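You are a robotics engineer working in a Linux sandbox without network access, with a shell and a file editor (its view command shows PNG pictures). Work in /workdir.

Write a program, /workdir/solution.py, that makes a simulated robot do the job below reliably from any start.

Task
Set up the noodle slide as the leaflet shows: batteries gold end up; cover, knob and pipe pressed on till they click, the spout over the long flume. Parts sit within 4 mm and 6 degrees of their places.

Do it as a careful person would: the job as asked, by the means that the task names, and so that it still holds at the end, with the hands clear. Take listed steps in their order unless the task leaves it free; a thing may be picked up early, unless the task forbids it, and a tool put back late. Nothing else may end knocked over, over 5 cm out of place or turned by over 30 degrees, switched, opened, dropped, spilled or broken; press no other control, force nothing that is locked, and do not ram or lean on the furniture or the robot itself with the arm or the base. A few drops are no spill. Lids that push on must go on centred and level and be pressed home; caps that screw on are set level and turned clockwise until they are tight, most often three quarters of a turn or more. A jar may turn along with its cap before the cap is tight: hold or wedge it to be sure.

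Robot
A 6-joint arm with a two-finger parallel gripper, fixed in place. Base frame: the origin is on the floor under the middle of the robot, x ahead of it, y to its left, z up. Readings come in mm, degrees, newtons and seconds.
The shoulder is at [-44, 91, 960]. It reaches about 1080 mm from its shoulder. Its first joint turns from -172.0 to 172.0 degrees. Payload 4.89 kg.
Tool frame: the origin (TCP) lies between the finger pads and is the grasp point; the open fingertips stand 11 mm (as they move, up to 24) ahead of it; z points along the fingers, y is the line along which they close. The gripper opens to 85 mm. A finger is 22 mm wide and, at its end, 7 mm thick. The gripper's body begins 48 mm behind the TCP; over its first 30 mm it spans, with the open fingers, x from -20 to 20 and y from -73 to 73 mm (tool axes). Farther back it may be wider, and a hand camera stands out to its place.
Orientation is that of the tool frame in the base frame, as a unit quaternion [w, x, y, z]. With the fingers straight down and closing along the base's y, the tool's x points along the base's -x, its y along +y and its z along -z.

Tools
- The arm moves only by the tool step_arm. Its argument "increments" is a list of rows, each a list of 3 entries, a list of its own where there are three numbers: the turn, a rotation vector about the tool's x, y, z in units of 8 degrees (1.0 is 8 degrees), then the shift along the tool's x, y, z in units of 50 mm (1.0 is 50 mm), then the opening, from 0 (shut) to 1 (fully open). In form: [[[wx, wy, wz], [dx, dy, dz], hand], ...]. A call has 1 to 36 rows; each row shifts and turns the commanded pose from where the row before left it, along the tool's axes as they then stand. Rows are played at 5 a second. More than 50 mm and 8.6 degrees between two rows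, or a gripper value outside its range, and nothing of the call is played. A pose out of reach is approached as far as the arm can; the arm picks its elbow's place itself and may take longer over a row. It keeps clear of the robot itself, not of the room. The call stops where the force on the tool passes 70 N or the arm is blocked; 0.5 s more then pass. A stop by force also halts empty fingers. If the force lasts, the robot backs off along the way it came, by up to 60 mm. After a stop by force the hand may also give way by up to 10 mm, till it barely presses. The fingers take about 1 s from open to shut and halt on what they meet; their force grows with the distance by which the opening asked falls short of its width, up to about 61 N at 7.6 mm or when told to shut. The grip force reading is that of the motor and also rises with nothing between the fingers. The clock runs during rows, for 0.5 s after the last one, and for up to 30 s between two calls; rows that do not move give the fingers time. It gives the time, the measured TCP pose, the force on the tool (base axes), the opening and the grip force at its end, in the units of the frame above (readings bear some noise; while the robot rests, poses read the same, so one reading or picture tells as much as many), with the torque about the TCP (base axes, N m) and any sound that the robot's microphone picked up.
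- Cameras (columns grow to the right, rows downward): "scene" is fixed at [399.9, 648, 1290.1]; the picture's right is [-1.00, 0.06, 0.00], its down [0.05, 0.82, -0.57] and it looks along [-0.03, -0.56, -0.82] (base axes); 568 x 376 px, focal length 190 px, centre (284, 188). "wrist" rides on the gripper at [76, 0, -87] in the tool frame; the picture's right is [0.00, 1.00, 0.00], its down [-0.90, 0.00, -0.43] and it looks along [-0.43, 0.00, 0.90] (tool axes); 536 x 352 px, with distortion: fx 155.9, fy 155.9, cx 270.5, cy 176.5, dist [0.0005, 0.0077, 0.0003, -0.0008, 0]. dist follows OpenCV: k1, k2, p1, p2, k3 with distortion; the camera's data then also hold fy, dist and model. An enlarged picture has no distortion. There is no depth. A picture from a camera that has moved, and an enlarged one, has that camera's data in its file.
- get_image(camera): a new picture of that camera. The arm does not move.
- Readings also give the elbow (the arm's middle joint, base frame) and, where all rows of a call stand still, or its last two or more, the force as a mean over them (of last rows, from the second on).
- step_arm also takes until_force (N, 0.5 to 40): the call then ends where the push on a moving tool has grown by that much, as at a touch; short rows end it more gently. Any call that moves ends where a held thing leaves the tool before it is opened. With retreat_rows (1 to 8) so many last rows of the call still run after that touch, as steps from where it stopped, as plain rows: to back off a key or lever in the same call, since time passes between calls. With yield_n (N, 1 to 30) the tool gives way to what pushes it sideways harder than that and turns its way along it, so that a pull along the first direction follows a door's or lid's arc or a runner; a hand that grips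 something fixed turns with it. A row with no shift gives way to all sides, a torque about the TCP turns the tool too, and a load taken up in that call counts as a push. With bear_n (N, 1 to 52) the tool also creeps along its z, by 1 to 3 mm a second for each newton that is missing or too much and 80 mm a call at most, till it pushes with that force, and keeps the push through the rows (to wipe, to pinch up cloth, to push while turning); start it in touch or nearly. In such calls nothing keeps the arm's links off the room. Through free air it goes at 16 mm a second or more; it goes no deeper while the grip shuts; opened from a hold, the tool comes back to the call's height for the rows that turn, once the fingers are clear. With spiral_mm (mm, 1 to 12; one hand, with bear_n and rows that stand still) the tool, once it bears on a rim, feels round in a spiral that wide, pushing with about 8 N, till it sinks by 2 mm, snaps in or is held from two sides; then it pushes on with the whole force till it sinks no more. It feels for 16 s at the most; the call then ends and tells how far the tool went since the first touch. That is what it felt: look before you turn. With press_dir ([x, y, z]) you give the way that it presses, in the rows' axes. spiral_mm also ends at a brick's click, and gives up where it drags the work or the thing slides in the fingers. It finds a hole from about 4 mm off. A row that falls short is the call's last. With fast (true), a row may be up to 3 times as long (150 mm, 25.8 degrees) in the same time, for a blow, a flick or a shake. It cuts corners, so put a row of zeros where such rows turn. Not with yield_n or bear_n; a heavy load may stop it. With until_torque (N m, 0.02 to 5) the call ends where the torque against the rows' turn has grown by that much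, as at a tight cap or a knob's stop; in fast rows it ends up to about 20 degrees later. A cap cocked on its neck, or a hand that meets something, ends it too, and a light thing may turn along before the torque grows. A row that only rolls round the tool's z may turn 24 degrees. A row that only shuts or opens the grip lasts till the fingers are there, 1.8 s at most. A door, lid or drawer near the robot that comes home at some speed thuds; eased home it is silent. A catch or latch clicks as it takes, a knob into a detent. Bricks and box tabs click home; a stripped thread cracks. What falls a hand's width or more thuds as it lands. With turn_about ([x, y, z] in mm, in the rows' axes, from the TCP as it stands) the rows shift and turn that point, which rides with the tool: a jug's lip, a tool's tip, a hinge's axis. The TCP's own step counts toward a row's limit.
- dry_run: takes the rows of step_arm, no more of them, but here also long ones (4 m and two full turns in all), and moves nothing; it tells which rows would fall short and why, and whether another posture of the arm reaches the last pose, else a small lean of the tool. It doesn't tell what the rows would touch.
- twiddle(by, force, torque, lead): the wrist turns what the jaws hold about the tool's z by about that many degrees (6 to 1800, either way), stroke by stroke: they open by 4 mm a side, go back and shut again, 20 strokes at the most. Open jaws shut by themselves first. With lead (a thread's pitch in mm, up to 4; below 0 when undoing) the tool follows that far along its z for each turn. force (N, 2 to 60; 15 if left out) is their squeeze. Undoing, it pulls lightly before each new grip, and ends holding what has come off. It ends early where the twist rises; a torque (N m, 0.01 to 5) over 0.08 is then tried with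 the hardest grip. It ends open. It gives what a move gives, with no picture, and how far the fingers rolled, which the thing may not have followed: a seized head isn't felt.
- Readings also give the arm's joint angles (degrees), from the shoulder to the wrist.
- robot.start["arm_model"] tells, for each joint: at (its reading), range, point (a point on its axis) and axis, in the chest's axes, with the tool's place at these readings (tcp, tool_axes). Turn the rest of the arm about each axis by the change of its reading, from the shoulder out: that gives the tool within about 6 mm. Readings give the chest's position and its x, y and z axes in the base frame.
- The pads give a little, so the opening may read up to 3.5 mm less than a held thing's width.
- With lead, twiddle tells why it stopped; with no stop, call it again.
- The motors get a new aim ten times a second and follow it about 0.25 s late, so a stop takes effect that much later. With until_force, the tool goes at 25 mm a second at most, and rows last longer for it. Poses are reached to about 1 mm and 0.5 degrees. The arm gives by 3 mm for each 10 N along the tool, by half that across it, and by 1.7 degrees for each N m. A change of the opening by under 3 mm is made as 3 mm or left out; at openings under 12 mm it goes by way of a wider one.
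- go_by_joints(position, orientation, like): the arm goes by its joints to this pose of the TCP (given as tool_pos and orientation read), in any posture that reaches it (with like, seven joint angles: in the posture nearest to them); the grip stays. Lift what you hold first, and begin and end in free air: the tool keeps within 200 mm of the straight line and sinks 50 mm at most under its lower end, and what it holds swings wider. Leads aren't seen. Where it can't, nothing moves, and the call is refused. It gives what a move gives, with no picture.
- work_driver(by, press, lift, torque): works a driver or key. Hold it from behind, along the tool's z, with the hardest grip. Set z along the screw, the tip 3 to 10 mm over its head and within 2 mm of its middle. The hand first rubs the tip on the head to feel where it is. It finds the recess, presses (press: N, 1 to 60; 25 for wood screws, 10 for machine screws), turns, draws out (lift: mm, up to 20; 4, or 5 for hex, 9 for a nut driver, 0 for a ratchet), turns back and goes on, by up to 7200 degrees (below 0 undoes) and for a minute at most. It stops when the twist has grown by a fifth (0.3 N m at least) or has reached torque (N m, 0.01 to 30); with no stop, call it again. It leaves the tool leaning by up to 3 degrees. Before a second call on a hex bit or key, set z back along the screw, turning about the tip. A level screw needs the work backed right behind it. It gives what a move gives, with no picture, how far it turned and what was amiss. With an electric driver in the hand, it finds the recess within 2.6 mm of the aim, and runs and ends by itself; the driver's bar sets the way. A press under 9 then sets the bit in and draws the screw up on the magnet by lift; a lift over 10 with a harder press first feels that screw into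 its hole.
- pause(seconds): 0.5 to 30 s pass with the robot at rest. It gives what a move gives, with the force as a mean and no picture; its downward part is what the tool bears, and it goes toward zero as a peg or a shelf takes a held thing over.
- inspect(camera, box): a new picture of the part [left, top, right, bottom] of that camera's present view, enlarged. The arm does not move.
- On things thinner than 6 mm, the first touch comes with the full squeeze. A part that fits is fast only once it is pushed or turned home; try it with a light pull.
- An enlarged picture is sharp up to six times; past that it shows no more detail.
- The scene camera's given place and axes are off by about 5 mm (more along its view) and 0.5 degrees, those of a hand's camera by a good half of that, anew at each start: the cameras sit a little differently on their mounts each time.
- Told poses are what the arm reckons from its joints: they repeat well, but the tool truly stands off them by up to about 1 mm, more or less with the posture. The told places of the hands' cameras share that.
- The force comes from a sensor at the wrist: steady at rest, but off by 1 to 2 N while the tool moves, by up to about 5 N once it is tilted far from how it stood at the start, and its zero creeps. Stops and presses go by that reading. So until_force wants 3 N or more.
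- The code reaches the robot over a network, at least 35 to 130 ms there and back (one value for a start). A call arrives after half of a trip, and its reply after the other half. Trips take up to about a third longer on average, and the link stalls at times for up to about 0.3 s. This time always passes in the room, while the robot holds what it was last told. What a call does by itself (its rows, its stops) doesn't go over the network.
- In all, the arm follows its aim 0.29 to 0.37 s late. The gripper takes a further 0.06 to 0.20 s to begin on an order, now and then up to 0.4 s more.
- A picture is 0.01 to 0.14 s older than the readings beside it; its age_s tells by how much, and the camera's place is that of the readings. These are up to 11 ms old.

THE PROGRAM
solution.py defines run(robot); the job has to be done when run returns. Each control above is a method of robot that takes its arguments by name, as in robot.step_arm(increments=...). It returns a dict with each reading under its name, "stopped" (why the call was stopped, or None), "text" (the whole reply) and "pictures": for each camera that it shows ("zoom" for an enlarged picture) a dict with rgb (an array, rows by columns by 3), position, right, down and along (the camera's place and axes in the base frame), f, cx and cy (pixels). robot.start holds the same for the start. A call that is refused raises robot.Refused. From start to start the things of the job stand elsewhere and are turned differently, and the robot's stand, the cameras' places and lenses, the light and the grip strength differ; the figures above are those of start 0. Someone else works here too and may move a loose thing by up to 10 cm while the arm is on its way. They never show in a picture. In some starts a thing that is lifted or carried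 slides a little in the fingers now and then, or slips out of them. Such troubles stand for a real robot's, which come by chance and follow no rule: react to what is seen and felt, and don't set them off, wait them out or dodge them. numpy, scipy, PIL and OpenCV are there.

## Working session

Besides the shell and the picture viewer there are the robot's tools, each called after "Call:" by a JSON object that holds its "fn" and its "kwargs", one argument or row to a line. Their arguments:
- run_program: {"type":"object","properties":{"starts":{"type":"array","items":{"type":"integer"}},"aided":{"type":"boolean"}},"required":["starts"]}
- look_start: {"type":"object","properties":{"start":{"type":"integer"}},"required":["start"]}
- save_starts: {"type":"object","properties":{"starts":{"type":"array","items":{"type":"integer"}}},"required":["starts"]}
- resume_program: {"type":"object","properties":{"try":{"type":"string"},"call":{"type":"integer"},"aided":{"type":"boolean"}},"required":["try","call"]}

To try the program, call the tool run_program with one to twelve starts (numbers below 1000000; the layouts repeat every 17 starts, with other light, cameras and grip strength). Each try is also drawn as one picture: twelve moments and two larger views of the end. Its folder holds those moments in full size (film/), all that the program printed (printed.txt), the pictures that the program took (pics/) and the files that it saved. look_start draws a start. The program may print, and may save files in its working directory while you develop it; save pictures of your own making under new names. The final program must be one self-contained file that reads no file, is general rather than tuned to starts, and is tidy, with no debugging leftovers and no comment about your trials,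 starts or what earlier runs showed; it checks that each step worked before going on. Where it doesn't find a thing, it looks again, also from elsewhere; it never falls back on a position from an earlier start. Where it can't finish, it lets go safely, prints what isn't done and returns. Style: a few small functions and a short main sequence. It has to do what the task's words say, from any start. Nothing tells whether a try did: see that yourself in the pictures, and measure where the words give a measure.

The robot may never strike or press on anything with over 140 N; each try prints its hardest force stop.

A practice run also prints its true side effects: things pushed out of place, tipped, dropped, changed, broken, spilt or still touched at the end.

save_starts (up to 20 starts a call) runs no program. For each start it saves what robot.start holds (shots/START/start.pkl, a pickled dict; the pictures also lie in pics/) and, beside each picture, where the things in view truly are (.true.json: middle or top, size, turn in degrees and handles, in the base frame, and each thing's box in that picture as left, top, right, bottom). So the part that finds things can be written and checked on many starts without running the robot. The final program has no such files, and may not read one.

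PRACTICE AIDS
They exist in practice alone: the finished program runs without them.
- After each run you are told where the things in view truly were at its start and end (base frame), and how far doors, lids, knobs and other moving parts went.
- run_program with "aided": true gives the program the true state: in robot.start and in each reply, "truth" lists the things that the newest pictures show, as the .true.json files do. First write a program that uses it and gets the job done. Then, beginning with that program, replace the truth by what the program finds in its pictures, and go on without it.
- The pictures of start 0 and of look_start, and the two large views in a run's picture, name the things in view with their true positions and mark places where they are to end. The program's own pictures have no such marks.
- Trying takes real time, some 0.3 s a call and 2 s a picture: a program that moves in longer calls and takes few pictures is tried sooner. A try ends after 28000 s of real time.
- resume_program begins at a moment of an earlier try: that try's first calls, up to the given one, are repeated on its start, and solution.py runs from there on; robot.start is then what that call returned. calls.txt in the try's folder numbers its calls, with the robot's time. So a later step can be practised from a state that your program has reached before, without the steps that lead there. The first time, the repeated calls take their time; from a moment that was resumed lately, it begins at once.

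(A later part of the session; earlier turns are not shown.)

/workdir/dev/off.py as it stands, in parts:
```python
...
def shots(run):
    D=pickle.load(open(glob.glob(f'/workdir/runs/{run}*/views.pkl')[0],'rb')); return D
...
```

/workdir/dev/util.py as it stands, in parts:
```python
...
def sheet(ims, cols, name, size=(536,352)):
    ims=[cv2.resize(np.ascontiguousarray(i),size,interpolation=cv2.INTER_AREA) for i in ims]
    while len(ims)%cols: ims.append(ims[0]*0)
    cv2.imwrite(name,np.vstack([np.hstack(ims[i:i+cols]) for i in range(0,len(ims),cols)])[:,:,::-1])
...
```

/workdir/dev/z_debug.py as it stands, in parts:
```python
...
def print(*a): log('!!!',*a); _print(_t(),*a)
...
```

```bash
cd /workdir; cat dev/p6_robot.py dev/p7_look.py
```

```text
# ---------------------------------------------------------------- the robot's controls

class Arm:
    """The robot's controls in terms of poses, with its newest readings."""

    def __init__(self, robot):
        self.robot, self.asked, self.clicks = robot, FULL_OPENING, 0
        self.lens = robot.start["pictures"]["wrist"]
        self.mount, self.cast = np.eye(4), None
        self.note(robot.start)

    def note(self, reply):
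        w, x, y, z = reply["orientation"]
        self.tool = pose(reply["tool_pos"], Rotation.from_quat([x, y, z, w]).as_rotvec(degrees=True))
        self.opening, self.force = reply["gripper_width"], np.array(reply.get("mean force", reply["force"]))
        self.clicks += "snap" in str(reply.get("heard"))

    def play(self, poses, **options):
        """Goes through the poses. Tells why the robot stopped, if it did."""
        steps = [inverse(a) @ b for a, b in zip([self.tool, *poses], poses)]
        rows = [[(turn_of(step) / 8).tolist(), (step[:3, 3] / 50).tolist(), self.asked / FULL_OPENING] for step in steps]
        for first in range(0, len(rows), 36):
            try:
                reply = self.robot.step_arm(increments=rows[first:first + 36], **options)
            except self.robot.Refused as refusal:
                raise Trouble(f"a move was refused: {refusal}") from refusal
            self.note(reply)
            if reply["stopped"]:
                return reply["stopped"]
        return None

    def move(self, *goals):
        """Goes through free air by way of the goals, and comes to rest at the last."""
        for _ in range(3):
            poses = [T for a, b in zip([self.tool, *goals], goals) for T in way(a, b, 45, 8)]
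            stop = self.play(poses + poses[-1:] * 2)
            if stop:
                raise Trouble(f"the arm {stop}")
            goals = goals[-1:]
            off = length(self.tool[:3, 3] - goals[0][:3, 3])
            if off < 2:
                return
        if off > 6:
            raise Trouble("the arm fell short of its pose")

    def feel(self, goal, force=4, stride=2):
        """Creeps to the goal or till it touches something. Tells whether it did."""
        stop = self.play(way(self.tool, goal, stride), until_force=force)
        if stop and "the force on the tool changed" not in stop:
            raise Trouble(f"the arm {stop}")
        return bool(stop)

    def feel_round(self):
        """Bears down lightly and circles till what the hand holds sinks in."""
        self.play([self.tool] * 3, bear_n=10, spiral_mm=4, press_dir=(-UP @ self.tool[:3, :3]).tolist())

    def grip(self, opening):
        self.asked = float(np.clip(opening, 0, FULL_OPENING))
        self.play([self.tool])

    def rest(self):
        self.play([self.tool] * 2)

    def view(self, point, half):
        """A picture that reaches at least half to each side of the point, as far as the camera allows."""
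        whole = np.array(self.lens["rgb"].shape[1::-1])
        local = apply(inverse(self.tool @ CAMERA), point)
        zoom = self.lens["f"] / max(local[2], 20)
        size = whole / 2 * np.clip(2 * half * zoom / whole[1], 1 / 6, 1)
        centre = np.clip(local[:2] * zoom + (self.lens["cx"], self.lens["cy"]), size, whole - size)
        box = np.r_[centre - size, centre + size].clip(0, np.tile(whole, 2)).tolist()
        picture = self.robot.inspect(camera="wrist", box=box)["pictures"]["zoom"]
        if self.cast is None:
            self.cast = colour_cast(picture["rgb"])
        return View(picture, self.tool, self.opening, self.mount, self.cast)


# ---------------------------------------------------------------- what is where

# In the board's frame: the table, the board, the side wall, the leaflets at the back, and the room that parts take up.
FURNITURE = np.array([[(-1500, -205, -800), (700, 900, -BOARD_THICKNESS)], [(-440, -165, -50), (440, 165, 0)],
                      [(650, -1500, -800), (900, 900, 1500)], [(-450, 375, -50), (450, 900, 290)]])
PARTS_SPACE = np.array([[(-640, -250, -BOARD_THICKNESS), (520, 220, 158)]])
LEAFLET_PLACE, LEAFLET_STAND = pose((0, 184, 0), (-30, 0, 0)), np.array([[(-216, 0, -20), (216, 250, 295)]])
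LATTICE = np.array(list(product(np.linspace(0, 1, 4), np.linspace(0, 1, 3), np.linspace(0, 1, 8))))


def gap_between(points, boxes, limit=30.):
    """How far the points keep off the boxes, up to the limit."""
    points = points[((points > boxes.min((0, 1)) - limit) & (points < boxes.max((0, 1)) + limit)).all(1)]
    gaps = [np.maximum(low - points, points - high).max(1).min(initial=limit) for low, high in boxes]
    return min(gaps)


@dataclass(eq=False)
class Part:
    """A part lies at its pose or is held, with hold as the tool's pose in its frame. With neither it is lost, and
    was last known to be near its trace."""
    kind: Kind
    pose: np.ndarray = None
    hold: np.ndarray = None
    trace: np.ndarray = None
    seat: np.ndarray = None
    has_clicked: bool = False

    @property
    def middle(self):
        return apply(self.pose, self.kind.shape.middle)

    def lose(self, trace):
        self.pose, self.hold, self.trace = None, None, trace


class Room:
    """The robot and all that it knows of its surroundings."""

    def __init__(self, robot):
        self.arm = Arm(robot)
        self.parts = [Part(kind) for kind in KINDS.values() for name, _ in STEPS if name == kind.name]
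        self.installed = []
        self.base = self.board = None

    @property
    def held(self):
        return next((part for part in self.parts if part.hold is not None), None)

    @property
    def lost(self):
        return [part for part in self.parts if part.pose is None and part.hold is None]

    def shift_base(self, T):
        for part in self.installed:
            part.pose = T @ inverse(self.base) @ part.pose
        self.base = T

    def things(self, but=None):
        found = [(part.kind.shape, part.pose) for part in self.parts if part.pose is not None and part is not but]
        return found + [(BASE, self.base)] * (but is not BASE and self.base is not None)

    def screens(self, but=None, colours=range(9)):
        """The triangles of all things but one."""
        things = self.things(but) + [(LEAFLET, self.board @ LEAFLET_PLACE)]
        if self.held and self.held is not but:
            things.append((self.held.kind.shape, self.arm.tool @ inverse(self.held.hold)))
        return np.vstack([apply(T, shape.corners)[shape.faces[np.isin(shape.face_colours, colours)]] for shape, T in things])

    def clearance(self, T, boxes, but=None):
        """How far boxes, given in the frame T, keep off the furniture and all things but one."""
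        points = apply(T, (boxes[:, :1] + LATTICE * (boxes[:, 1:] - boxes[:, :1])).reshape(-1, 3))
        solid = np.r_[FURNITURE, PARTS_SPACE] if self.lost else FURNITURE
        gaps = [gap_between(apply(inverse(self.board), points), solid),
                gap_between(apply(inverse(self.board @ LEAFLET_PLACE), points), LEAFLET_STAND)]
        for shape, at in self.things(but):
            local = inverse(T) @ at
            if gap_between(apply(local, [shape.middle]), boxes, 500) < shape.radius + 30:
                gaps.append(gap_between(apply(local, shape.skin), boxes))
        return min(gaps)

    def hand_clearance(self, tool, opening, but=None, loaded=False):
        joints = apply(inverse(tool), wrist(tool)[0])
        boxes = np.r_[hand_boxes(opening), np.stack([joints - 58, joints + 58], 1)]
        if loaded and self.held:
            corners = apply(inverse(self.held.hold), self.held.kind.shape.corners)
            boxes = np.r_[boxes, [[corners.min(0), corners.max(0)]]]
        return self.clearance(tool, boxes, but)

    def travel(self, goal):
        """Takes the hand to the goal on the lowest way that is clear."""
        start, opening = self.arm.tool, max(self.arm.opening, self.arm.asked)
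        for height in min(start[2, 3], goal[2, 3]) + np.arange(0, 400, 20):
            first, last = (shifted(T, UP * max(0, height - T[2, 3])) for T in (start, goal))
            route = [within_reach(T) for T in [first, *way(first, last)]]
            if all(self.hand_clearance(T, opening, loaded=True) > 18 for T in route):
                return self.arm.move(route[0], *route, route[-1], goal)
        raise Trouble("no clear way for the hand")


# ---------------------------------------------------------------- looking

SURE = .42
SIGHT = pitch(8) @ DOWN @ pose(-CAMERA[:3, 3])
CLOSE_LOOKS = [(-60, 55), (0, 85), (60, 55)]


def ray(azimuth, slope):
    return (spin(azimuth) @ pitch(slope))[:3, 0]


def sighting(point, direction, distance, yaw):
    """The tool's pose at which the camera looks along a direction at a point, past the fingers."""
    return pose(point - direction * distance, turn_onto(-UP, direction)) @ spin(yaw) @ SIGHT


def viewpoint(room, point, wanted, distance, taken):
    """The free pose from which the camera sees the point most nearly as wanted, and otherwise than before."""
    directions = [wanted] + [ray(azimuth, slope) for azimuth in range(0, 360, 20) for slope in (80, 68, 56, 44)]
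    directions = [d for d in directions if all(angle_between(d, point - view.camera[:3, 3]) > 20 for view in taken)]
    options = [(angle_between(d, wanted) / 10 + 4 * abs(far - 1) + abs(yaw) / 40, d, distance * far, yaw)
               for d, far, yaw in product(directions, (1, .8, 1.25, 1.6), (0, -40, 40))]
    for _, direction, far, yaw in sorted(options, key=lambda option: option[0]):
        tool = sighting(point, direction, far, yaw)
        if reachable(tool) and room.hand_clearance(tool, FULL_OPENING) > 25:
            return tool
    raise Trouble("no place to look from")


def look(room, point, half, looks, distance):
    """Views of a point, one for each (azimuth, slope) of the looks."""
    views = []
    room.arm.asked = FULL_OPENING
    for azimuth, slope in looks:
        room.travel(viewpoint(room, point, ray(azimuth, slope), distance, views))
        views.append(room.arm.view(point, half))
    return views


def varied(looks, attempt):
    """The looks as they are at first, and from other sides at later attempts."""
    return [(azimuth + (0, 35, -35)[attempt % 3], slope - 8 * (attempt % 2)) for azimuth, slope in looks]


def spot_base(room):
    """Finds the base from high above, and takes the board to lie under it."""
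    arm = room.arm
    for ahead, aside in [(600, 200), (600, -100), (600, 450), (750, 200), (480, 200)]:
        around = np.array([ahead, aside, 745.])
        high = within_reach(sighting(around, ray(0, 78), 500, 0))
        arm.move(within_reach(shifted(arm.tool, UP * max(0, high[2, 3] - arm.tool[2, 3]))), high)
        views = [arm.view(around, 330)]
        best = max((fitted(BASE, T, views, NO_SCREENS, 8, LEVEL) for T in search_base(views, around, 350)),
                   key=lambda found: found.worth)
        if best.share > SURE:
            room.base, room.board = best.pose, pose(best.pose[:3, 3]) @ spin(-90)
            return views
    raise Trouble("the base isn't to be seen")


def calibrate(room):
    """Measures the base, and with it how the camera truly sits on the hand."""
    views = spot_base(room)
    for attempt in range(3):
        looks = varied([(0, 45), (70, 55), (150, 75), (0, 85), (-120, 75), (-70, 55)], attempt)
        views += look(room, room.base[:3, 3] + UP * 20, 140, looks, 380)
        for reach in (12, 3):
            room.base = fit(BASE, room.base, views, NO_SCREENS, reach, LEVEL, calibrate=True)
        if match(BASE, room.base, views, NO_SCREENS).share > .55:
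            room.arm.mount = inverse(views[0].told) @ views[0].camera
            return
        views = spot_base(room)
    raise Trouble("the base can't be measured")


def survey(room, attempt):
    """Views of the whole board, which is measured in them."""
    views = []
    for station, along in enumerate((440, 220, 0, -220, -460)):
        looks = varied([(0, 88), (0, 58)], attempt)[::(-1) ** station]
        views += look(room, apply(room.board, (along, -25, 10)), 240, looks, 430)
    board = fitted(BOARD, search_board(views, room.base), views, room.screens(), 8, STANDING)
    if board.share > SURE:
        room.board = board.pose
    return views


def levelled(room, part, found, views):
    """The match, made exact where the part stands upright on the table or the board."""
    T = found.pose
    rise = min(room.board[2, 3] - T[2, 3] - np.array([0, BOARD_THICKNESS]), key=abs)
    if tilt_of(T) > 4.5 or abs(rise) > 3.5:
        return found
    upright = shifted(turned(T, turn_onto(T[:3, 2], UP), T[:3, 3]), UP * rise)
    level = fitted(part.kind.shape, upright, views, room.screens(part), 3, STANDING)
    return level if level.share > found.share - .08 else found


def best_match(room, part, views, box, expected=()):
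    """The best match for a part within a box of the board's frame, or None."""
    kind, screens = part.kind, room.screens(part)
    alike = [*kind.colours, *{GOLD: [TAN], TAN: [GOLD]}.get(kind.colours[0], [])]
    starts = [*expected, *guesses(kind, views, room.board @ pose(box[0]), box[1] - box[0], room.screens(part, alike))]
    matches = [fitted(kind.shape, T, best_views(views, apply(T, kind.shape.middle)), screens, 8) for T in starts]
    best = max(matches, key=lambda found: found.worth, default=None)
    if best is None or best.share < SURE:
        return None
    return levelled(room, part, best, best_views(views, apply(best.pose, kind.shape.middle)))


def box_round(room, point, half):
    x, y, _ = apply(inverse(room.board), point)
    return np.array([(x - half, y - half, -BOARD_THICKNESS), (x + half, y + half, 220)])


def find_lost(room):
    """Looks for the lost parts, near their traces and over the whole board in turn."""
    for attempt in range(6):
        if not room.lost:
            return
        trace = room.lost[0].trace
        if attempt % 2 == 0 and trace is not None:
            around = np.r_[trace[:2], room.board[2, 3] + 25]
            views, box = look(room, around, 180, varied(CLOSE_LOOKS, attempt // 2), 380), box_round(room, around, 200)
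        else:
            views, box = survey(room, attempt), PARTS_SPACE[0]
        check_others(room, views)
        for part in room.lost:
            found = best_match(room, part, views, box)
            part.pose = found and found.pose
    if room.lost:
        raise Trouble(f"the {room.lost[0].kind.name} isn't to be found")


def check_others(room, views, but=None):
    """Measures the loose parts in view again; those that aren't where they were count as lost."""
    for part in room.parts:
        if part.pose is None or part is but or part in room.installed:
            continue
        showing = best_views(views, part.middle)
        if len(showing) > 1 and match(part.kind.shape, part.pose, showing, room.screens(part)).share < SURE:
            found = fitted(part.kind.shape, part.pose, showing, room.screens(part), 6)
            if found.share > SURE:
                part.pose = found.pose
            elif found.seen > part.kind.shape.radius * 3:
                part.lose(part.middle)


def check_base(room, views):
    """Measures the base again, and searches for it if it isn't where it was. Tells whether it was."""
    found = fitted(BASE, room.base, views, room.screens(BASE), 4, (8, 8, .7, .01, .01, 3))
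    if found.share > SURE:
        room.shift_base(found.pose)
    return found.share > SURE


def find_base(room):
    for attempt in range(3):
        views = look(room, room.base[:3, 3], 240, varied(CLOSE_LOOKS, attempt), 450)
        starts = [room.base, *search_base(views, room.base[:3, 3], 130)]
        best = max((fitted(BASE, T, views, NO_SCREENS, 8, LEVEL) for T in starts), key=lambda found: found.worth)
        if best.share > .3:
            room.shift_base(best.pose)
            if check_base(room, views):
                return
    raise Trouble("the base isn't to be found")


def misfit(room, part):
    """How far a part is off its seat, in mm and in degrees."""
    error = inverse(room.base @ part.seat) @ part.pose
    twist = 0 if part.kind.spins == ANY_TURN else min(abs(wrapped(heading(error[:3, 0]) - s)) for s in part.kind.spins)
    middle = (0, 0, part.kind.shape.middle[2])
    return length(apply(error, middle) - middle), max(tilt_of(error), twist)


def is_seated(room, part):
    distance, angle = misfit(room, part)
    return distance < 3 and angle < 3.5


def locate(room, part, attempt):
    """Measures a part from close by, and checks what lies round it."""
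    find_lost(room)
    shape, is_on_base = part.kind.shape, misfit(room, part)[0] < 30
    half = shape.radius + (50 if is_on_base else 100)
    views = look(room, part.middle, half, varied(CLOSE_LOOKS, attempt), max(280, 2.2 * half))
    if is_on_base and not check_base(room, views):
        find_base(room)
        raise Trouble("the base has been moved")
    check_others(room, views, part)
    found = fitted(shape, part.pose, views, room.screens(part), 4, (5, 5, 5, 4, 4, 4))
    if not (is_on_base and found.share > SURE):
        found = best_match(room, part, views, box_round(room, part.middle, 60), [part.pose])
    if found is None:
        part.lose(part.middle)
    else:
        part.pose = found.pose
    if room.lost:
        raise Trouble(f"the {room.lost[0].kind.name} isn't where it was")
```

```bash
cd /workdir; cat dev/p8_job.py dev/z_debug.py dev/off.py dev/sh.py dev/collect2.py
```

```text
# ---------------------------------------------------------------- choosing grasps and places

HOVER = 50


@dataclass
class Grasp:
    """Hold is the tool's pose in the part's frame, and slant its angle to the part's axis."""
    hold: np.ndarray
    width: float
    slant: float
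    cost: float


@cache
def grasps(kind):
    found = []
    for pinch, slant, share in product(kind.pinches, range(-135, 136, 15), (1, .5, .1)):
        hold = backed(pinch.frame @ pitch(slant) @ DOWN, fingertip(pinch.width) - pinch.depth * share)
        found.append(Grasp(hold, pinch.width, abs(slant), pinch.cost + 4 * (1 - share)))
    return found


class Planner:
    """Weighs grasps and places for one part while nothing moves. A cost is infinite where the hand doesn't fit."""

    def __init__(self, room, part):
        self.room, self.part, self.rooms = room, part, {}

    def room_at(self, tool, width):
        """The cost of coming to a pose with open fingers, or of leaving it, and the best opening for that."""
        key = (tool.round(2) + 0).tobytes(), width
        if key not in self.rooms:
            options = [(np.inf, width)]
            if reachable(tool) and reachable(backed(tool, HOVER)):
                for play in (10, 6, 3.5):
                    opening = min(width + 2 * play, FULL_OPENING)
                    stages = [(0, opening), (0, width), (HOVER / 2, opening), (HOVER, opening)]
                    gap = min(self.room.hand_clearance(backed(tool, back), w, self.part) for back, w in stages)
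                    if gap > 1.2:
                        options.append((.3 * (10 - play) + max(0, 7 - gap) ** 2 / 6 + (roll_of(tool) / 130) ** 2, opening))
                    if gap > 7 or gap < -8:
                        break
            self.rooms[key] = min(options)
        return self.rooms[key]

    def fits_hand(self, grasp):
        skin = apply(inverse(grasp.hold), self.part.kind.shape.skin)
        stages = [(0, grasp.width + 5), (0, grasp.width + 20), (15, grasp.width + 12), (30, grasp.width + 12)]
        return all(gap_between(skin + UP * back, hand_boxes(min(w, FULL_OPENING))) > .5 for back, w in stages)

    @cached_property
    def seats(self):
        return [self.room.base @ self.part.seat @ spin(turn) for turn in self.part.kind.spins]

    @cached_property
    def free_spots(self):
        """Points on the board with room for the part, the roomy and near ones first."""
        room, shape = self.room, self.part.kind.shape
        half, near = length(shape.corners[:, :2]).max(), self.part.middle if self.part.hold is None else room.arm.tool[:3, 3]
        box = np.array([[(-half, -half, 32), (half, half, 200)]])
        spots = [room.board @ pose((x, y, 0)) for x in range(-400, 401, 40) for y in range(-120, 121, 40)
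                 if max(abs(x) - 440, abs(y) - 165) < -min(half, 50) - 20]
        low = box - [(0, 0, 30), (0, 0, 0)]
        skins = np.vstack([apply(T, thing.skin[::3]) for thing, T in room.things(self.part)])
        gaps = [gap_between(apply(inverse(T), skins), low, 60) for T in spots]
        costs = [length(T[:3, 3] - near) / 100 + (60 - gap) / 20 for T, gap in zip(spots, gaps)]
        return [spots[i][:3, 3] for i in np.argsort(costs) if gaps[i] > 12]

    def to_seat(self, hold, width):
        """The cost, goal and opening for seating the part with this hold."""
        if lean_of(self.seats[0] @ hold) > 33:
            return np.inf, None, width
        lift = UP * (self.part.kind.lead + 15)
        goals = [goal for goal in self.seats if reachable(shifted(goal @ hold, lift))]
        options = [(*self.room_at(goal @ hold, width), goal) for goal in goals]
        cost, opening, goal = min(options, key=lambda option: option[0], default=(np.inf, width, None))
        return cost, goal, opening

    def to_spot(self, hold, width):
        """The same for a free spot, where the part stands upright if the hold allows that, and else lies."""
        attitude = np.eye(4)
        if lean_of(hold) > 80:
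            attitude = min((pose(turn=hold[:3, 1] * turn) for turn in (-90, 90)), key=lambda T: lean_of(T @ hold))
            attitude = shifted(attitude, -UP * apply(attitude, self.part.kind.shape.corners)[:, 2].min())
        outward = heading((attitude @ hold)[:3, 2])
        for rank, spot in enumerate(self.free_spots[:40]):
            for turn in (0, 30, -30, 60, -60, 180):
                goal = pose(spot) @ spin(heading(spot - WAIST) - outward + turn) @ attitude
                cost, opening = self.room_at(goal @ hold, width)
                if cost < 6 + rank / 5 and reachable(shifted(goal @ hold, UP * 40)):
                    return cost + rank / 20, goal, opening
        return np.inf, None, width

    def best_grasp(self, options, onward):
        """The cheapest of the (cost, grasp) options together with what follows it, and its opening."""
        best, tried = (np.inf, None, None), 0
        for cost, grasp in sorted(options, key=lambda option: option[0]):
            if cost >= best[0] or tried > (40 if best[1] else 150):
                break
            extra, opening = self.room_at(self.part.pose @ grasp.hold, grasp.width)
            if cost + extra < best[0] and self.fits_hand(grasp):
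                tried += 1
                total = cost + extra + onward(grasp.hold, grasp.width)[0]
                best = min(best, (total, grasp, opening), key=lambda option: option[0])
        return best[1:]

    def grasp(self):
        """A grasp that can seat the part, or else one that can set it down better, and its opening."""
        every = grasps(self.part.kind)
        leans = lean_of(self.part.pose @ np.array([grasp.hold for grasp in every]))
        handy = [(grasp, lean) for grasp, lean in zip(every, leans) if lean < 58]
        grasp, opening = self.best_grasp([(g.cost + (lean / 15) ** 2 + g.slant / 4, g) for g, lean in handy
                                          if g.slant <= 30], self.to_seat)
        if grasp is None:
            grasp, opening = self.best_grasp([(g.cost + (lean / 25) ** 2 + (g.slant / 25) ** 2, g) for g, lean in handy],
                                             self.to_spot)
        if grasp is None:
            raise Trouble(f"no room to grip the {self.part.kind.name}")
        return grasp, opening


# ---------------------------------------------------------------- handling

def pick(room, part):
    arm, kind = room.arm, part.kind
    grasp, arm.asked = Planner(room, part).grasp()
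    room.travel(backed(part.pose @ grasp.hold, HOVER))
    views = [arm.view(part.middle, kind.shape.radius + 15)]
    found = fitted(kind.shape, part.pose, views, room.screens(part), 4, (3, 3, .1, .1, .1, 3))
    if found.share < SURE or length(apply(found.pose, kind.shape.middle) - part.middle) > 4:
        raise Trouble(f"the {kind.name} has moved")
    part.pose = found.pose
    tool = part.pose @ grasp.hold
    arm.move(backed(tool, HOVER - 10))
    opening = arm.asked
    if not arm.feel(tool, 6, 5):
        arm.grip(grasp.width - kind.squeeze)
        if abs(arm.opening - grasp.width + 1) < 3.5:
            part.pose, part.hold, part.has_clicked = None, inverse(part.pose) @ arm.tool, False
            return arm.move(*way(arm.tool, within_reach(shifted(arm.tool, UP * (kind.lead + 15))), 10))
    withdraw(arm, opening)
    raise Trouble(f"the fingers missed the {kind.name}")


def withdraw(arm, opening):
    arm.grip(opening)
    arm.move(*way(arm.tool, backed(arm.tool, HOVER), 12))


def measure_hold(room, part):
    """Measures how the part lies in the fingers, between which it can slide and swing."""
    arm, shape = room.arm, part.kind.shape
    expected, screens = arm.tool @ inverse(part.hold), room.screens(part)
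    views = [arm.view(apply(expected, shape.middle), shape.radius + 15)]
    options = views, screens, 6, (3, .5, 3, .5, 2, .5), arm.tool[:3, :3]
    found = fitted(shape, expected, *options)
    if found.share < .65:
        pads, across, along = apply(arm.tool, (0, 0, 12)), arm.tool[:3, 1], arm.tool[:3, 2]
        starts = [shifted(turned(expected, across * swing, pads), along * slide)
                  for swing in (-24, -12, -5, 0, 5, 12, 24) for slide in (0, 7)]
        other = max((fitted(shape, T, *options) for T in starts), key=lambda found: found.worth)
        found = other if other.share > found.share + .08 else found
    if found.share > SURE:
        part.hold = inverse(found.pose) @ arm.tool
    return found.share > SURE


def lower(room, part, goal, lead):
    """Lowers the held part onto its goal, feeling round if it meets a rim. Tells whether it got there."""
    arm = room.arm

    def height():
        return (arm.tool @ inverse(part.hold))[2, 3] - goal[2, 3] - 1.2 * part.kind.clicks

    arm.move(shifted(goal @ part.hold, UP * (lead + 8)))
    arm.feel(shifted(goal @ part.hold, UP * -6))
    if lead and height() > 2:
        arm.feel_round()
    return height() < 3.5


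def release(room, part, opening):
    part.pose, part.hold = room.arm.tool @ inverse(part.hold), None
    withdraw(room.arm, opening)


def deliver(room, part, may_seat):
    """Takes the held part to its seat, or to a free spot if it has to be gripped anew."""
    arm, goal, is_seat = room.arm, None, False
    for _ in range(4):
        planner, hovered = Planner(room, part), goal
        cost, goal, opening = planner.to_seat(part.hold, arm.opening) if may_seat else (np.inf, None, 0)
        is_seat = cost < np.inf
        if not is_seat:
            cost, goal, opening = planner.to_spot(part.hold, arm.opening)
        if cost == np.inf:
            raise Trouble(f"no room to set the {part.kind.name} down")
        if hovered is not None and length(goal[:3, 3] - hovered[:3, 3]) < 60:
            break
        room.travel(shifted(goal @ part.hold, UP * (part.kind.lead * is_seat + 20)))
        if not measure_hold(room, part):
            raise Trouble(f"the {part.kind.name} isn't to be seen in the fingers")
        if is_seat and not check_base(room, [arm.view(goal[:3, 3], 130)]):
            may_seat = False
    clicks, above = arm.clicks, arm.tool
    if not lower(room, part, goal, part.kind.lead * is_seat):
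        arm.move(*way(arm.tool, above, 10))
        raise Trouble(f"the {part.kind.name} doesn't go down into its place")
    part.has_clicked = is_seat and arm.clicks > clicks
    release(room, part, opening)


def press_home(room, part):
    """Presses on the part with the shut fingers, harder and harder and with no push to the side, till it clicks."""
    arm = room.arm
    top = apply(part.pose, UP * part.kind.shape.corners[:, 2].max())
    tools = [pose(top + UP * fingertip(0)) @ spin(turn) @ DOWN for turn in range(0, 360, 30)]
    tool = max(filter(reachable, tools), key=lambda T: room.hand_clearance(T, 0, part) - abs(roll_of(T)) / 50)
    arm.grip(0)
    room.travel(backed(tool, 25))
    arm.move(backed(tool, 6))
    unloaded, clicks = arm.force, arm.clicks
    arm.feel(backed(tool, -4))
    for push in range(8, 62, 4):
        arm.rest()
        if arm.clicks > clicks:
            break
        excess = arm.force - unloaded - UP * push
        arm.play([shifted(arm.tool, np.clip(excess * (.1, .1, .25), -2.5, 2.5))])
    arm.move(*way(arm.tool, backed(tool, 45), 8))
    part.has_clicked = arm.clicks > clicks


def recover(room):
    """After a trouble: notes a part that has left the fingers."""
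    arm, part = room.arm, room.held
    if part:
        arm.rest()
        is_pinched = any(abs(arm.opening - pinch.width + 1) < 3.5 for pinch in part.kind.pinches)
        if not (is_pinched and (arm.opening > 8 or measure_hold(room, part))):
            part.lose(arm.tool[:3, 3].copy())
            withdraw(arm, arm.opening + 20)


def install(room, name, seat):
    """Does one step of the leaflet, and repeats what went wrong till the part is seen in its seat."""
    find_lost(room)
    part = min((p for p in room.parts if p.kind.name == name and p not in room.installed), key=lambda p: p.middle[0])
    part.seat, troubles = seat, 0
    for _ in range(14):
        try:
            if room.held:
                deliver(room, part, may_seat=troubles % 3 != 2)
                continue
            locate(room, part, troubles)
            if is_seated(room, part) and part.kind.clicks and not part.has_clicked:
                press_home(room, part)
                if part.has_clicked:
                    continue
            elif is_seated(room, part):
                return room.installed.append(part)
            pick(room, part)
        except Trouble as trouble:
            print(f"{name}: {trouble}")
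            troubles += 1
            recover(room)
    raise Trouble(f"the {name} couldn't be put in its place")


def run(robot):
    room = Room(robot)
    try:
        calibrate(room)
        for name, seat in STEPS:
            install(room, name, seat)
        print("The noodle slide is set up.")
    except Trouble as trouble:
        print(f"Stopped, as {trouble}. Not done: {', '.join(name for name, _ in STEPS[len(room.installed):])}.")


# ---- development logging
import pickle, time, traceback
_LOG=[]; _R={}; _SHOT=[]
def _t(): return '%4.0f'%_R.get('t',0)
def _f(T): return None if T is None else (T[:3,3].round(1).tolist(), 'yaw %.1f tilt %.1f'%(heading(T[:3,0]),tilt_of(T)))
def log(*a): _LOG.append(' '.join(map(str,(_t(),'c%d'%_R.get('n',0),*a))))
_note=Arm.note
def note(s,rep):
    _note(s,rep); _R['t']=rep['t']; _R['n']=_R.get('n',-1)+1; _R['rep']=rep
    if rep.get('heard'): log('   heard',rep['heard'],'F',rep['force'])
    if rep.get('stopped') and 'changed by as much' not in rep['stopped']: log('   stop',rep['stopped'],rep.get('the tool went since the first touch',''))
    if 'short' in rep['text'] and 'flume' not in rep['text']: log('   TEXT',rep['text'][:200])
Arm.note=note
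_view=Arm.view
def view(s,p,h):
    insp=s.robot.inspect; got={}
    class R:
        def inspect(_,**k): got['r']=insp(**k); return got['r']
    r=s.robot; s.robot=R()
    try: v=_view(s,p,h)
    finally: s.robot=r
    _R.setdefault('truth',[]).extend(got['r'].get('truth') or []); _R['n']+=1; z=dict(got['r']['pictures']['zoom']); z['rgb']=cv2.imencode('.jpg',z['rgb'],[cv2.IMWRITE_JPEG_QUALITY,97,cv2.IMWRITE_JPEG_SAMPLING_FACTOR,cv2.IMWRITE_JPEG_SAMPLING_FACTOR_444])[1]
    room=_R['room']
    z.update(T=s.tool,w=s.opening,mount=s.mount,cast=s.cast,tag=_R.get('tag'),t=_R['t'],state=(room.base,room.board,[(q.kind.name,q.pose,q.hold,q.seat,q in room.installed) for q in room.parts]))
    v.i=len(_SHOT); _SHOT.append(z); return v
Arm.view=view
def _wrap(name,after):
    f=globals()[name]
    def g(*a,**k):
        old=_R.get('tag'); t0=time.process_time(); n0=len(_SHOT)
        if name in('locate','pick','measure_hold','deliver','survey','calibrate','find_lost'): _R['tag']=name+' '+(a[1].kind.name if len(a)>1 and isinstance(a[1],Part) else '')
        try: r=f(*a,**k)
        finally: _R['tag']=old
        m=after(r,*a,**k)
        if m: log(name,m,'[%.0fs v%d]'%(time.process_time()-t0,n0)); 
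        return r
    globals()[name]=g
_fitted=fitted
def fitted(*a):
    r=_fitted(*a); _R['last']=r; return r
def _sh(): return 'share %.2f'%_R['last'].share
_wrap('calibrate',lambda r,room:(_f(room.base),room.arm.mount[:3,3].round(1)))
_wrap('best_match',lambda r,room,p,*a:(p.kind.name,r and (round(r.share,2),apply(r.pose,p.kind.shape.middle).round(1).tolist(),_f(r.pose)[1])))
_wrap('locate',lambda r,room,p,*a:(p.kind.name,_sh(),np.round(misfit(room,p),1).tolist()))
_wrap('pick',lambda r,room,p:(p.kind.name,_sh(),'lean %.0f slant %.0f roll %.0f w %.1f'%(lean_of(room.arm.tool),lean_of(p.hold),roll_of(room.arm.tool),room.arm.opening),_R.__setitem__('hold',p.hold)))
_wrap('measure_hold',lambda r,room,p:(r,_sh(),(inverse(_R['hold'])@p.hold)[:3,3].round(1).tolist(),turn_of(inverse(_R['hold'])@p.hold).round(1).tolist()))
_wrap('check_base',lambda r,room,v:(r,_sh(),_f(room.base)))
_wrap('lower',lambda r,room,p,goal,lead:(r,lead,((room.arm.tool@inverse(p.hold))[:3,3]-goal[:3,3]).round(1).tolist(),'lean %.0f'%lean_of(room.arm.tool)))
_wrap('press_home',lambda r,room,p:(p.kind.name,p.has_clicked))
_print=print
def print(*a): log('!!!',*a); _print(_t(),*a)
_init=Room.__init__
def init(s,r): _R['room']=s; _init(s,r)
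Room.__init__=init
_run=run
def run(robot):
    try: _run(robot)
    except Exception: log(traceback.format_exc()); _print(traceback.format_exc()[-700:])
    finally:
        open('log.txt','w').write('\n'.join(_LOG)+'\n'); pickle.dump(_SHOT,open('views.pkl','wb')); _print('cpu %.0f, %d pictures'%(time.process_time(),len(_SHOT)))
import sys,pickle,time,glob; sys.path.insert(0,'/workdir/dev')
from util import sheet
src=''.join(open(f).read() for f in sorted(glob.glob('/workdir/dev/p[0-9]_*.py')))
open('/tmp/sol.py','w').write(src)
exec(compile(src,'/tmp/sol.py','exec'))
np.set_printoptions(suppress=True,linewidth=200)
STARTS=(0,1,2,5,6,7,8,9,10,13,14,15)
def load(i,mount=np.eye(4)):
    T,D=pickle.load(open(f'/workdir/runs/008_start{i}/data.pkl','rb'))
    V=[]; cast=colour_cast(D[0]['rgb'])
    for d in D:
        v=View(d,d['T'],d['w'],mount,cast); v.tag=d['tag']; v.raw=d['rgb']; V.append(v)
    return T,V
def draw(v,items,screens=NO_SCREENS,flip=True):
    im=(v.raw if hasattr(v,'raw') else v.rgb.clip(0,255).astype(np.uint8)).copy()
    for s,T in items:
        for p in v.project(apply(T,outline(s,T,v,screens,900).points))[0]: im[int(round(p[1])),int(round(p[0]))]=(255,0,255)
    return im[::-1,::-1] if flip else im
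NAMES={'basin':'noodle basin','strainer':'noodle strainer','pipe':'spout pipe','battery':'pump battery','cup':'dipping cup','knob':'flow knob','cover':'battery cover'}
def layout(i):
    import re
    txt=open('/workdir/layouts.txt').read().split('== ')[i%17+1].split('\n')[1:]; out=[]
    for l in txt:
        m=re.match(r'\s+([a-z ]+) (\[.*?\]) (\[.*?\]) (\S+) (\S+) ',l)
        if m: out.append(dict(name=m[1],centre=eval(m[2]),yaw=float(m[4]),tilt=float(m[5])))
    return out
def terr(kind,T,TT):
    c=apply(T,kind.shape.middle); t=min([t for t in TT if t['name']==NAMES.get(kind.name,kind.name)],key=lambda t:length(c-t['centre']))
    return length(c-t['centre']),tilt_of(T)-t['tilt'],t
def shots(run):
    D=pickle.load(open(glob.glob(f'/workdir/runs/{run}*/views.pkl')[0],'rb')); return D
def mkview(d,mount=None):
    d=dict(d); d['rgb']=cv2.imdecode(d['rgb'],1); v=View(d,d['T'],d['w'],d['mount'] if mount is None else mount,d['cast']); v.raw=d['rgb']; v.tag=d['tag']; return v
def mkroom(d):
    r=Room.__new__(Room); r.base,r.board,P=d['state']; r.parts=[]; r.installed=[]
    for n,T,h,s,i in P:
        p=Part(KINDS[n],T,h,None,s); r.parts.append(p)
        if i: r.installed.append(p)
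    r.arm=Arm.__new__(Arm); r.arm.tool=d['T']; r.arm.opening=r.arm.asked=d['w']; return r
def show(D,idx,state=None,cols=3,size=(536,352),out='/workdir/v.png'):
    ims=[]
    for i in idx:
        r=mkroom(D[min(i+1,len(D)-1) if state is None else state]); it=[x for x in r.things()]
        if r.held and D[i]['tag'] and D[i]['tag'].startswith(('meas','deli')): it.append((r.held.kind.shape,D[i]['T']@inverse(r.held.hold)))
        v=mkview(D[i]); sc=np.vstack([NO_SCREENS]+[apply(T,s.corners)[s.faces] for s,T in it])
        im=np.ascontiguousarray(draw(v,it,sc)); cv2.putText(im,f"{i} {D[i]['tag']}",(3,14),0,.5,(255,0,0),1); ims.append(im)
    sheet(ims,cols,out,size)
from off import *
D=shots(sys.argv[1]); a=eval(sys.argv[2]); show(D,a,eval(sys.argv[3]) if len(sys.argv)>3 else None,*([] if len(a)>4 else [2,(804,528)]))

def _run(robot):
    room=Room(robot); calibrate(room); survey(room,0); TT=[]
    for t in _R['truth']:
        if not any(t['name']==o['name'] and length(np.subtract(t['centre'],o['centre']))<10 for o in TT): TT.append(t)
    for t in sorted(TT,key=lambda t:-t['centre'][1]):
        k=[k for k in KINDS.values() if k.name==t['name'] or k.name==t['name'].split()[-1]]
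        if k:
            half=k[0].shape.radius+100; _R['tag']='close '+k[0].name
            look(room,np.array(t['centre']),half,CLOSE_LOOKS,max(280,2.2*half))
```

View /workdir/start0/pics/000_scene.png

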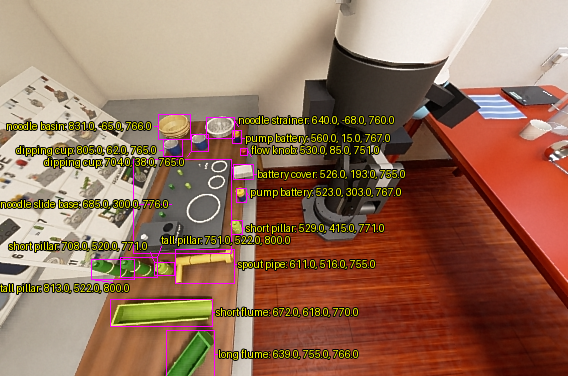

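```bash
cd /workdir/dev; cat > t_look.py <<'E'
from off import *
import sys
ims=[]
for s in list(range(17,28))+[31]:
    D=shots(f'012_start{s}'); d=D[int(sys.argv[1])]
    im=np.ascontiguousarray(cv2.imdecode(d['rgb'],1)[::-1,::-1]); cv2.putText(im,f"{s} {np.round(d['cast'],2)}",(3,14),0,.5,(255,0,0),1); ims.append(im)
print(ims[0].shape)
sheet(ims,3,'/workdir/v.png',(536,352))
E
python3 t_look.py 11; head -40 ../layouts.txt
```

```text
(351, 536, 3)
== 0 [320.0, 498.8, 1092.9] scene [ 399.9  648.  1290.1] [-0.0317 -0.5642 -0.825 ] 190.3 (376, 568, 3) wrist f 155.9 (352, 536, 3) [-0.1, -0.0, 959.9] [60.0, 0.0, 0.0]
    battery cover [526.0, 193.0, 755.0] [66.0, 36.0, 26.0] 9.0 0 [742.0, 768.0] 
    dipping cup [704.0, 38.0, 765.0] [56.0, 56.0, 46.0] -173.0 0 [742.0, 788.0] 
    dipping cup [805.0, 62.0, 765.0] [56.0, 56.0, 46.0] -90.0 0 [742.0, 788.0] 
    flow knob [530.0, 85.0, 751.0] [26.0, 26.0, 18.0] 157.0 0 [742.0, 760.0] 
    long flume [639.0, 755.0, 766.0] [241.0, 38.0, 59.0] 49.0 7 [722.0, 809.0] 
    noodle basin [831.0, -65.0, 766.0] [120.0, 120.0, 48.0] 158.0 0 [742.0, 790.0] 
    noodle slide base [685.0, 300.0, 776.0] [340.0, 220.0, 68.0] -90.0 0 [742.0, 810.0] 
    noodle strainer [640.0, -68.0, 760.0] [122.0, 122.0, 36.0] -90.0 0 [742.0, 778.0] 
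    pump battery [523.0, 303.0, 767.0] [26.0, 26.0, 50.0] 169.0 0 [742.0, 792.0] 
    pump battery [560.0, 15.0, 767.0] [26.0, 26.0, 50.0] -90.0 0 [742.0, 792.0] 
    short flume [672.0, 618.0, 770.0] [200.0, 38.0, 57.0] -180.0 0 [742.0, 799.0] 
    short pillar [529.0, 415.0, 771.0] [24.0, 24.0, 59.0] -179.0 0 [742.0, 801.0] 
    short pillar [708.0, 520.0, 771.0] [24.0, 24.0, 59.0] 0.0 0 [742.0, 801.0] 
    spout pipe [611.0, 516.0, 755.0] [71.0, 36.0, 150.0] 92.0 93 [730.0, 780.0] 
    tall pillar [751.0, 522.0, 800.0] [24.0, 24.0, 116.0] -90.0 0 [742.0, 858.0] 
    tall pillar [813.0, 522.0, 800.0] [24.0, 24.0, 116.0] -90.0 0 [742.0, 858.0] 
== 1 [372.7, 444.9, 1007.0] scene [ 399.8  648.9 1449.6] [-0.0625 -0.3146 -0.9472] 279.1 (376, 568, 3) wrist f 155.9 (352, 536, 3) [0.0, -0.0, 959.9] [60.0, 0.0, 0.0]
    battery cover [585.0, 40.0, 755.0] [66.0, 36.0, 26.0] 164.0 0 [742.0, 768.0] 
    dipping cup [665.0, 62.0, 765.0] [56.0, 56.0, 46.0] -90.0 0 [742.0, 788.0] 
    dipping cup [755.0, 62.0, 765.0] [56.0, 56.0, 46.0] -90.0 0 [742.0, 788.0] 
    flow knob [454.0, -84.0, 743.0] [26.0, 26.0, 18.0] -78.0 84 [725.0, 761.0] 
    long flume [740.0, 714.0, 772.0] [241.0, 38.0, 59.0] -23.0 0 [742.0, 801.0] 
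    noodle basin [760.0, -74.0, 766.0] [120.0, 120.0, 48.0] -91.0 0 [742.0, 790.0] 
    noodle slide base [635.0, 300.0, 776.0] [340.0, 220.0, 68.0] -90.0 0 [742.0, 810.0] 
    noodle strainer [590.0, -68.0, 760.0] [122.0, 122.0, 36.0] -90.0 0 [742.0, 778.0] 
    pump battery [481.0, -17.0, 767.0] [26.0, 26.0, 50.0] 57.0 0 [742.0, 792.0] 
    pump battery [503.0, 87.0, 767.0] [26.0, 26.0, 50.0] 160.0 0 [742.0, 792.0] 
    short flume [622.0, 618.0, 770.0] [200.0, 38.0, 57.0] -180.0 0 [742.0, 799.0] 
    short pillar [476.0, 458.0, 771.0] [24.0, 24.0, 59.0] -162.0 0 [742.0, 801.0] 
    short pillar [577.0, 522.0, 771.0] [24.0, 24.0, 59.0] -90.0 0 [742.0, 801.0] 
    spout pipe [518.0, 528.0, 750.0] [71.0, 36.0, 150.0] -82.0 93 [719.0, 782.0] 
    tall pillar [701.0, 522.0, 800.0] [24.0, 24.0, 116.0] -90.0 0 [742.0, 858.0] 
    tall pillar [763.0, 522.0, 800.0] [24.0, 24.0, 116.0] -90.0 0 [742.0, 858.0] 
== 2 [453.1, 250.6, 1079.4] scene [ 401.5  648.2 1290.3] [ 0.4032 -0.5088 -0.7606] 230.8 (376, 568, 3) wrist f 155.9 (352, 536, 3) [-0.1, -0.0, 959.9] [60.0, 0.0, 0.0]
    battery cover [583.0, -40.0, 755.0] [66.0, 36.0, 26.0] -90.0 0 [742.0, 768.0] 
    dipping cup [656.0, -34.0, 765.0] [56.0, 56.0, 46.0] 56.0 0 [742.0, 788.0] 
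    dipping cup [841.0, -91.0, 753.0] [56.0, 56.0, 46.0] 113.0 0 [730.0, 776.0] 
    flow knob [496.0, 128.0, 751.0] [26.0, 26.0, 18.0] -173.0 0 [742.0, 760.0] 
    long flume [633.0, 595.0, 772.0] [241.0, 38.0, 59.0] 180.0 0 [742.0, 801.0] 
```

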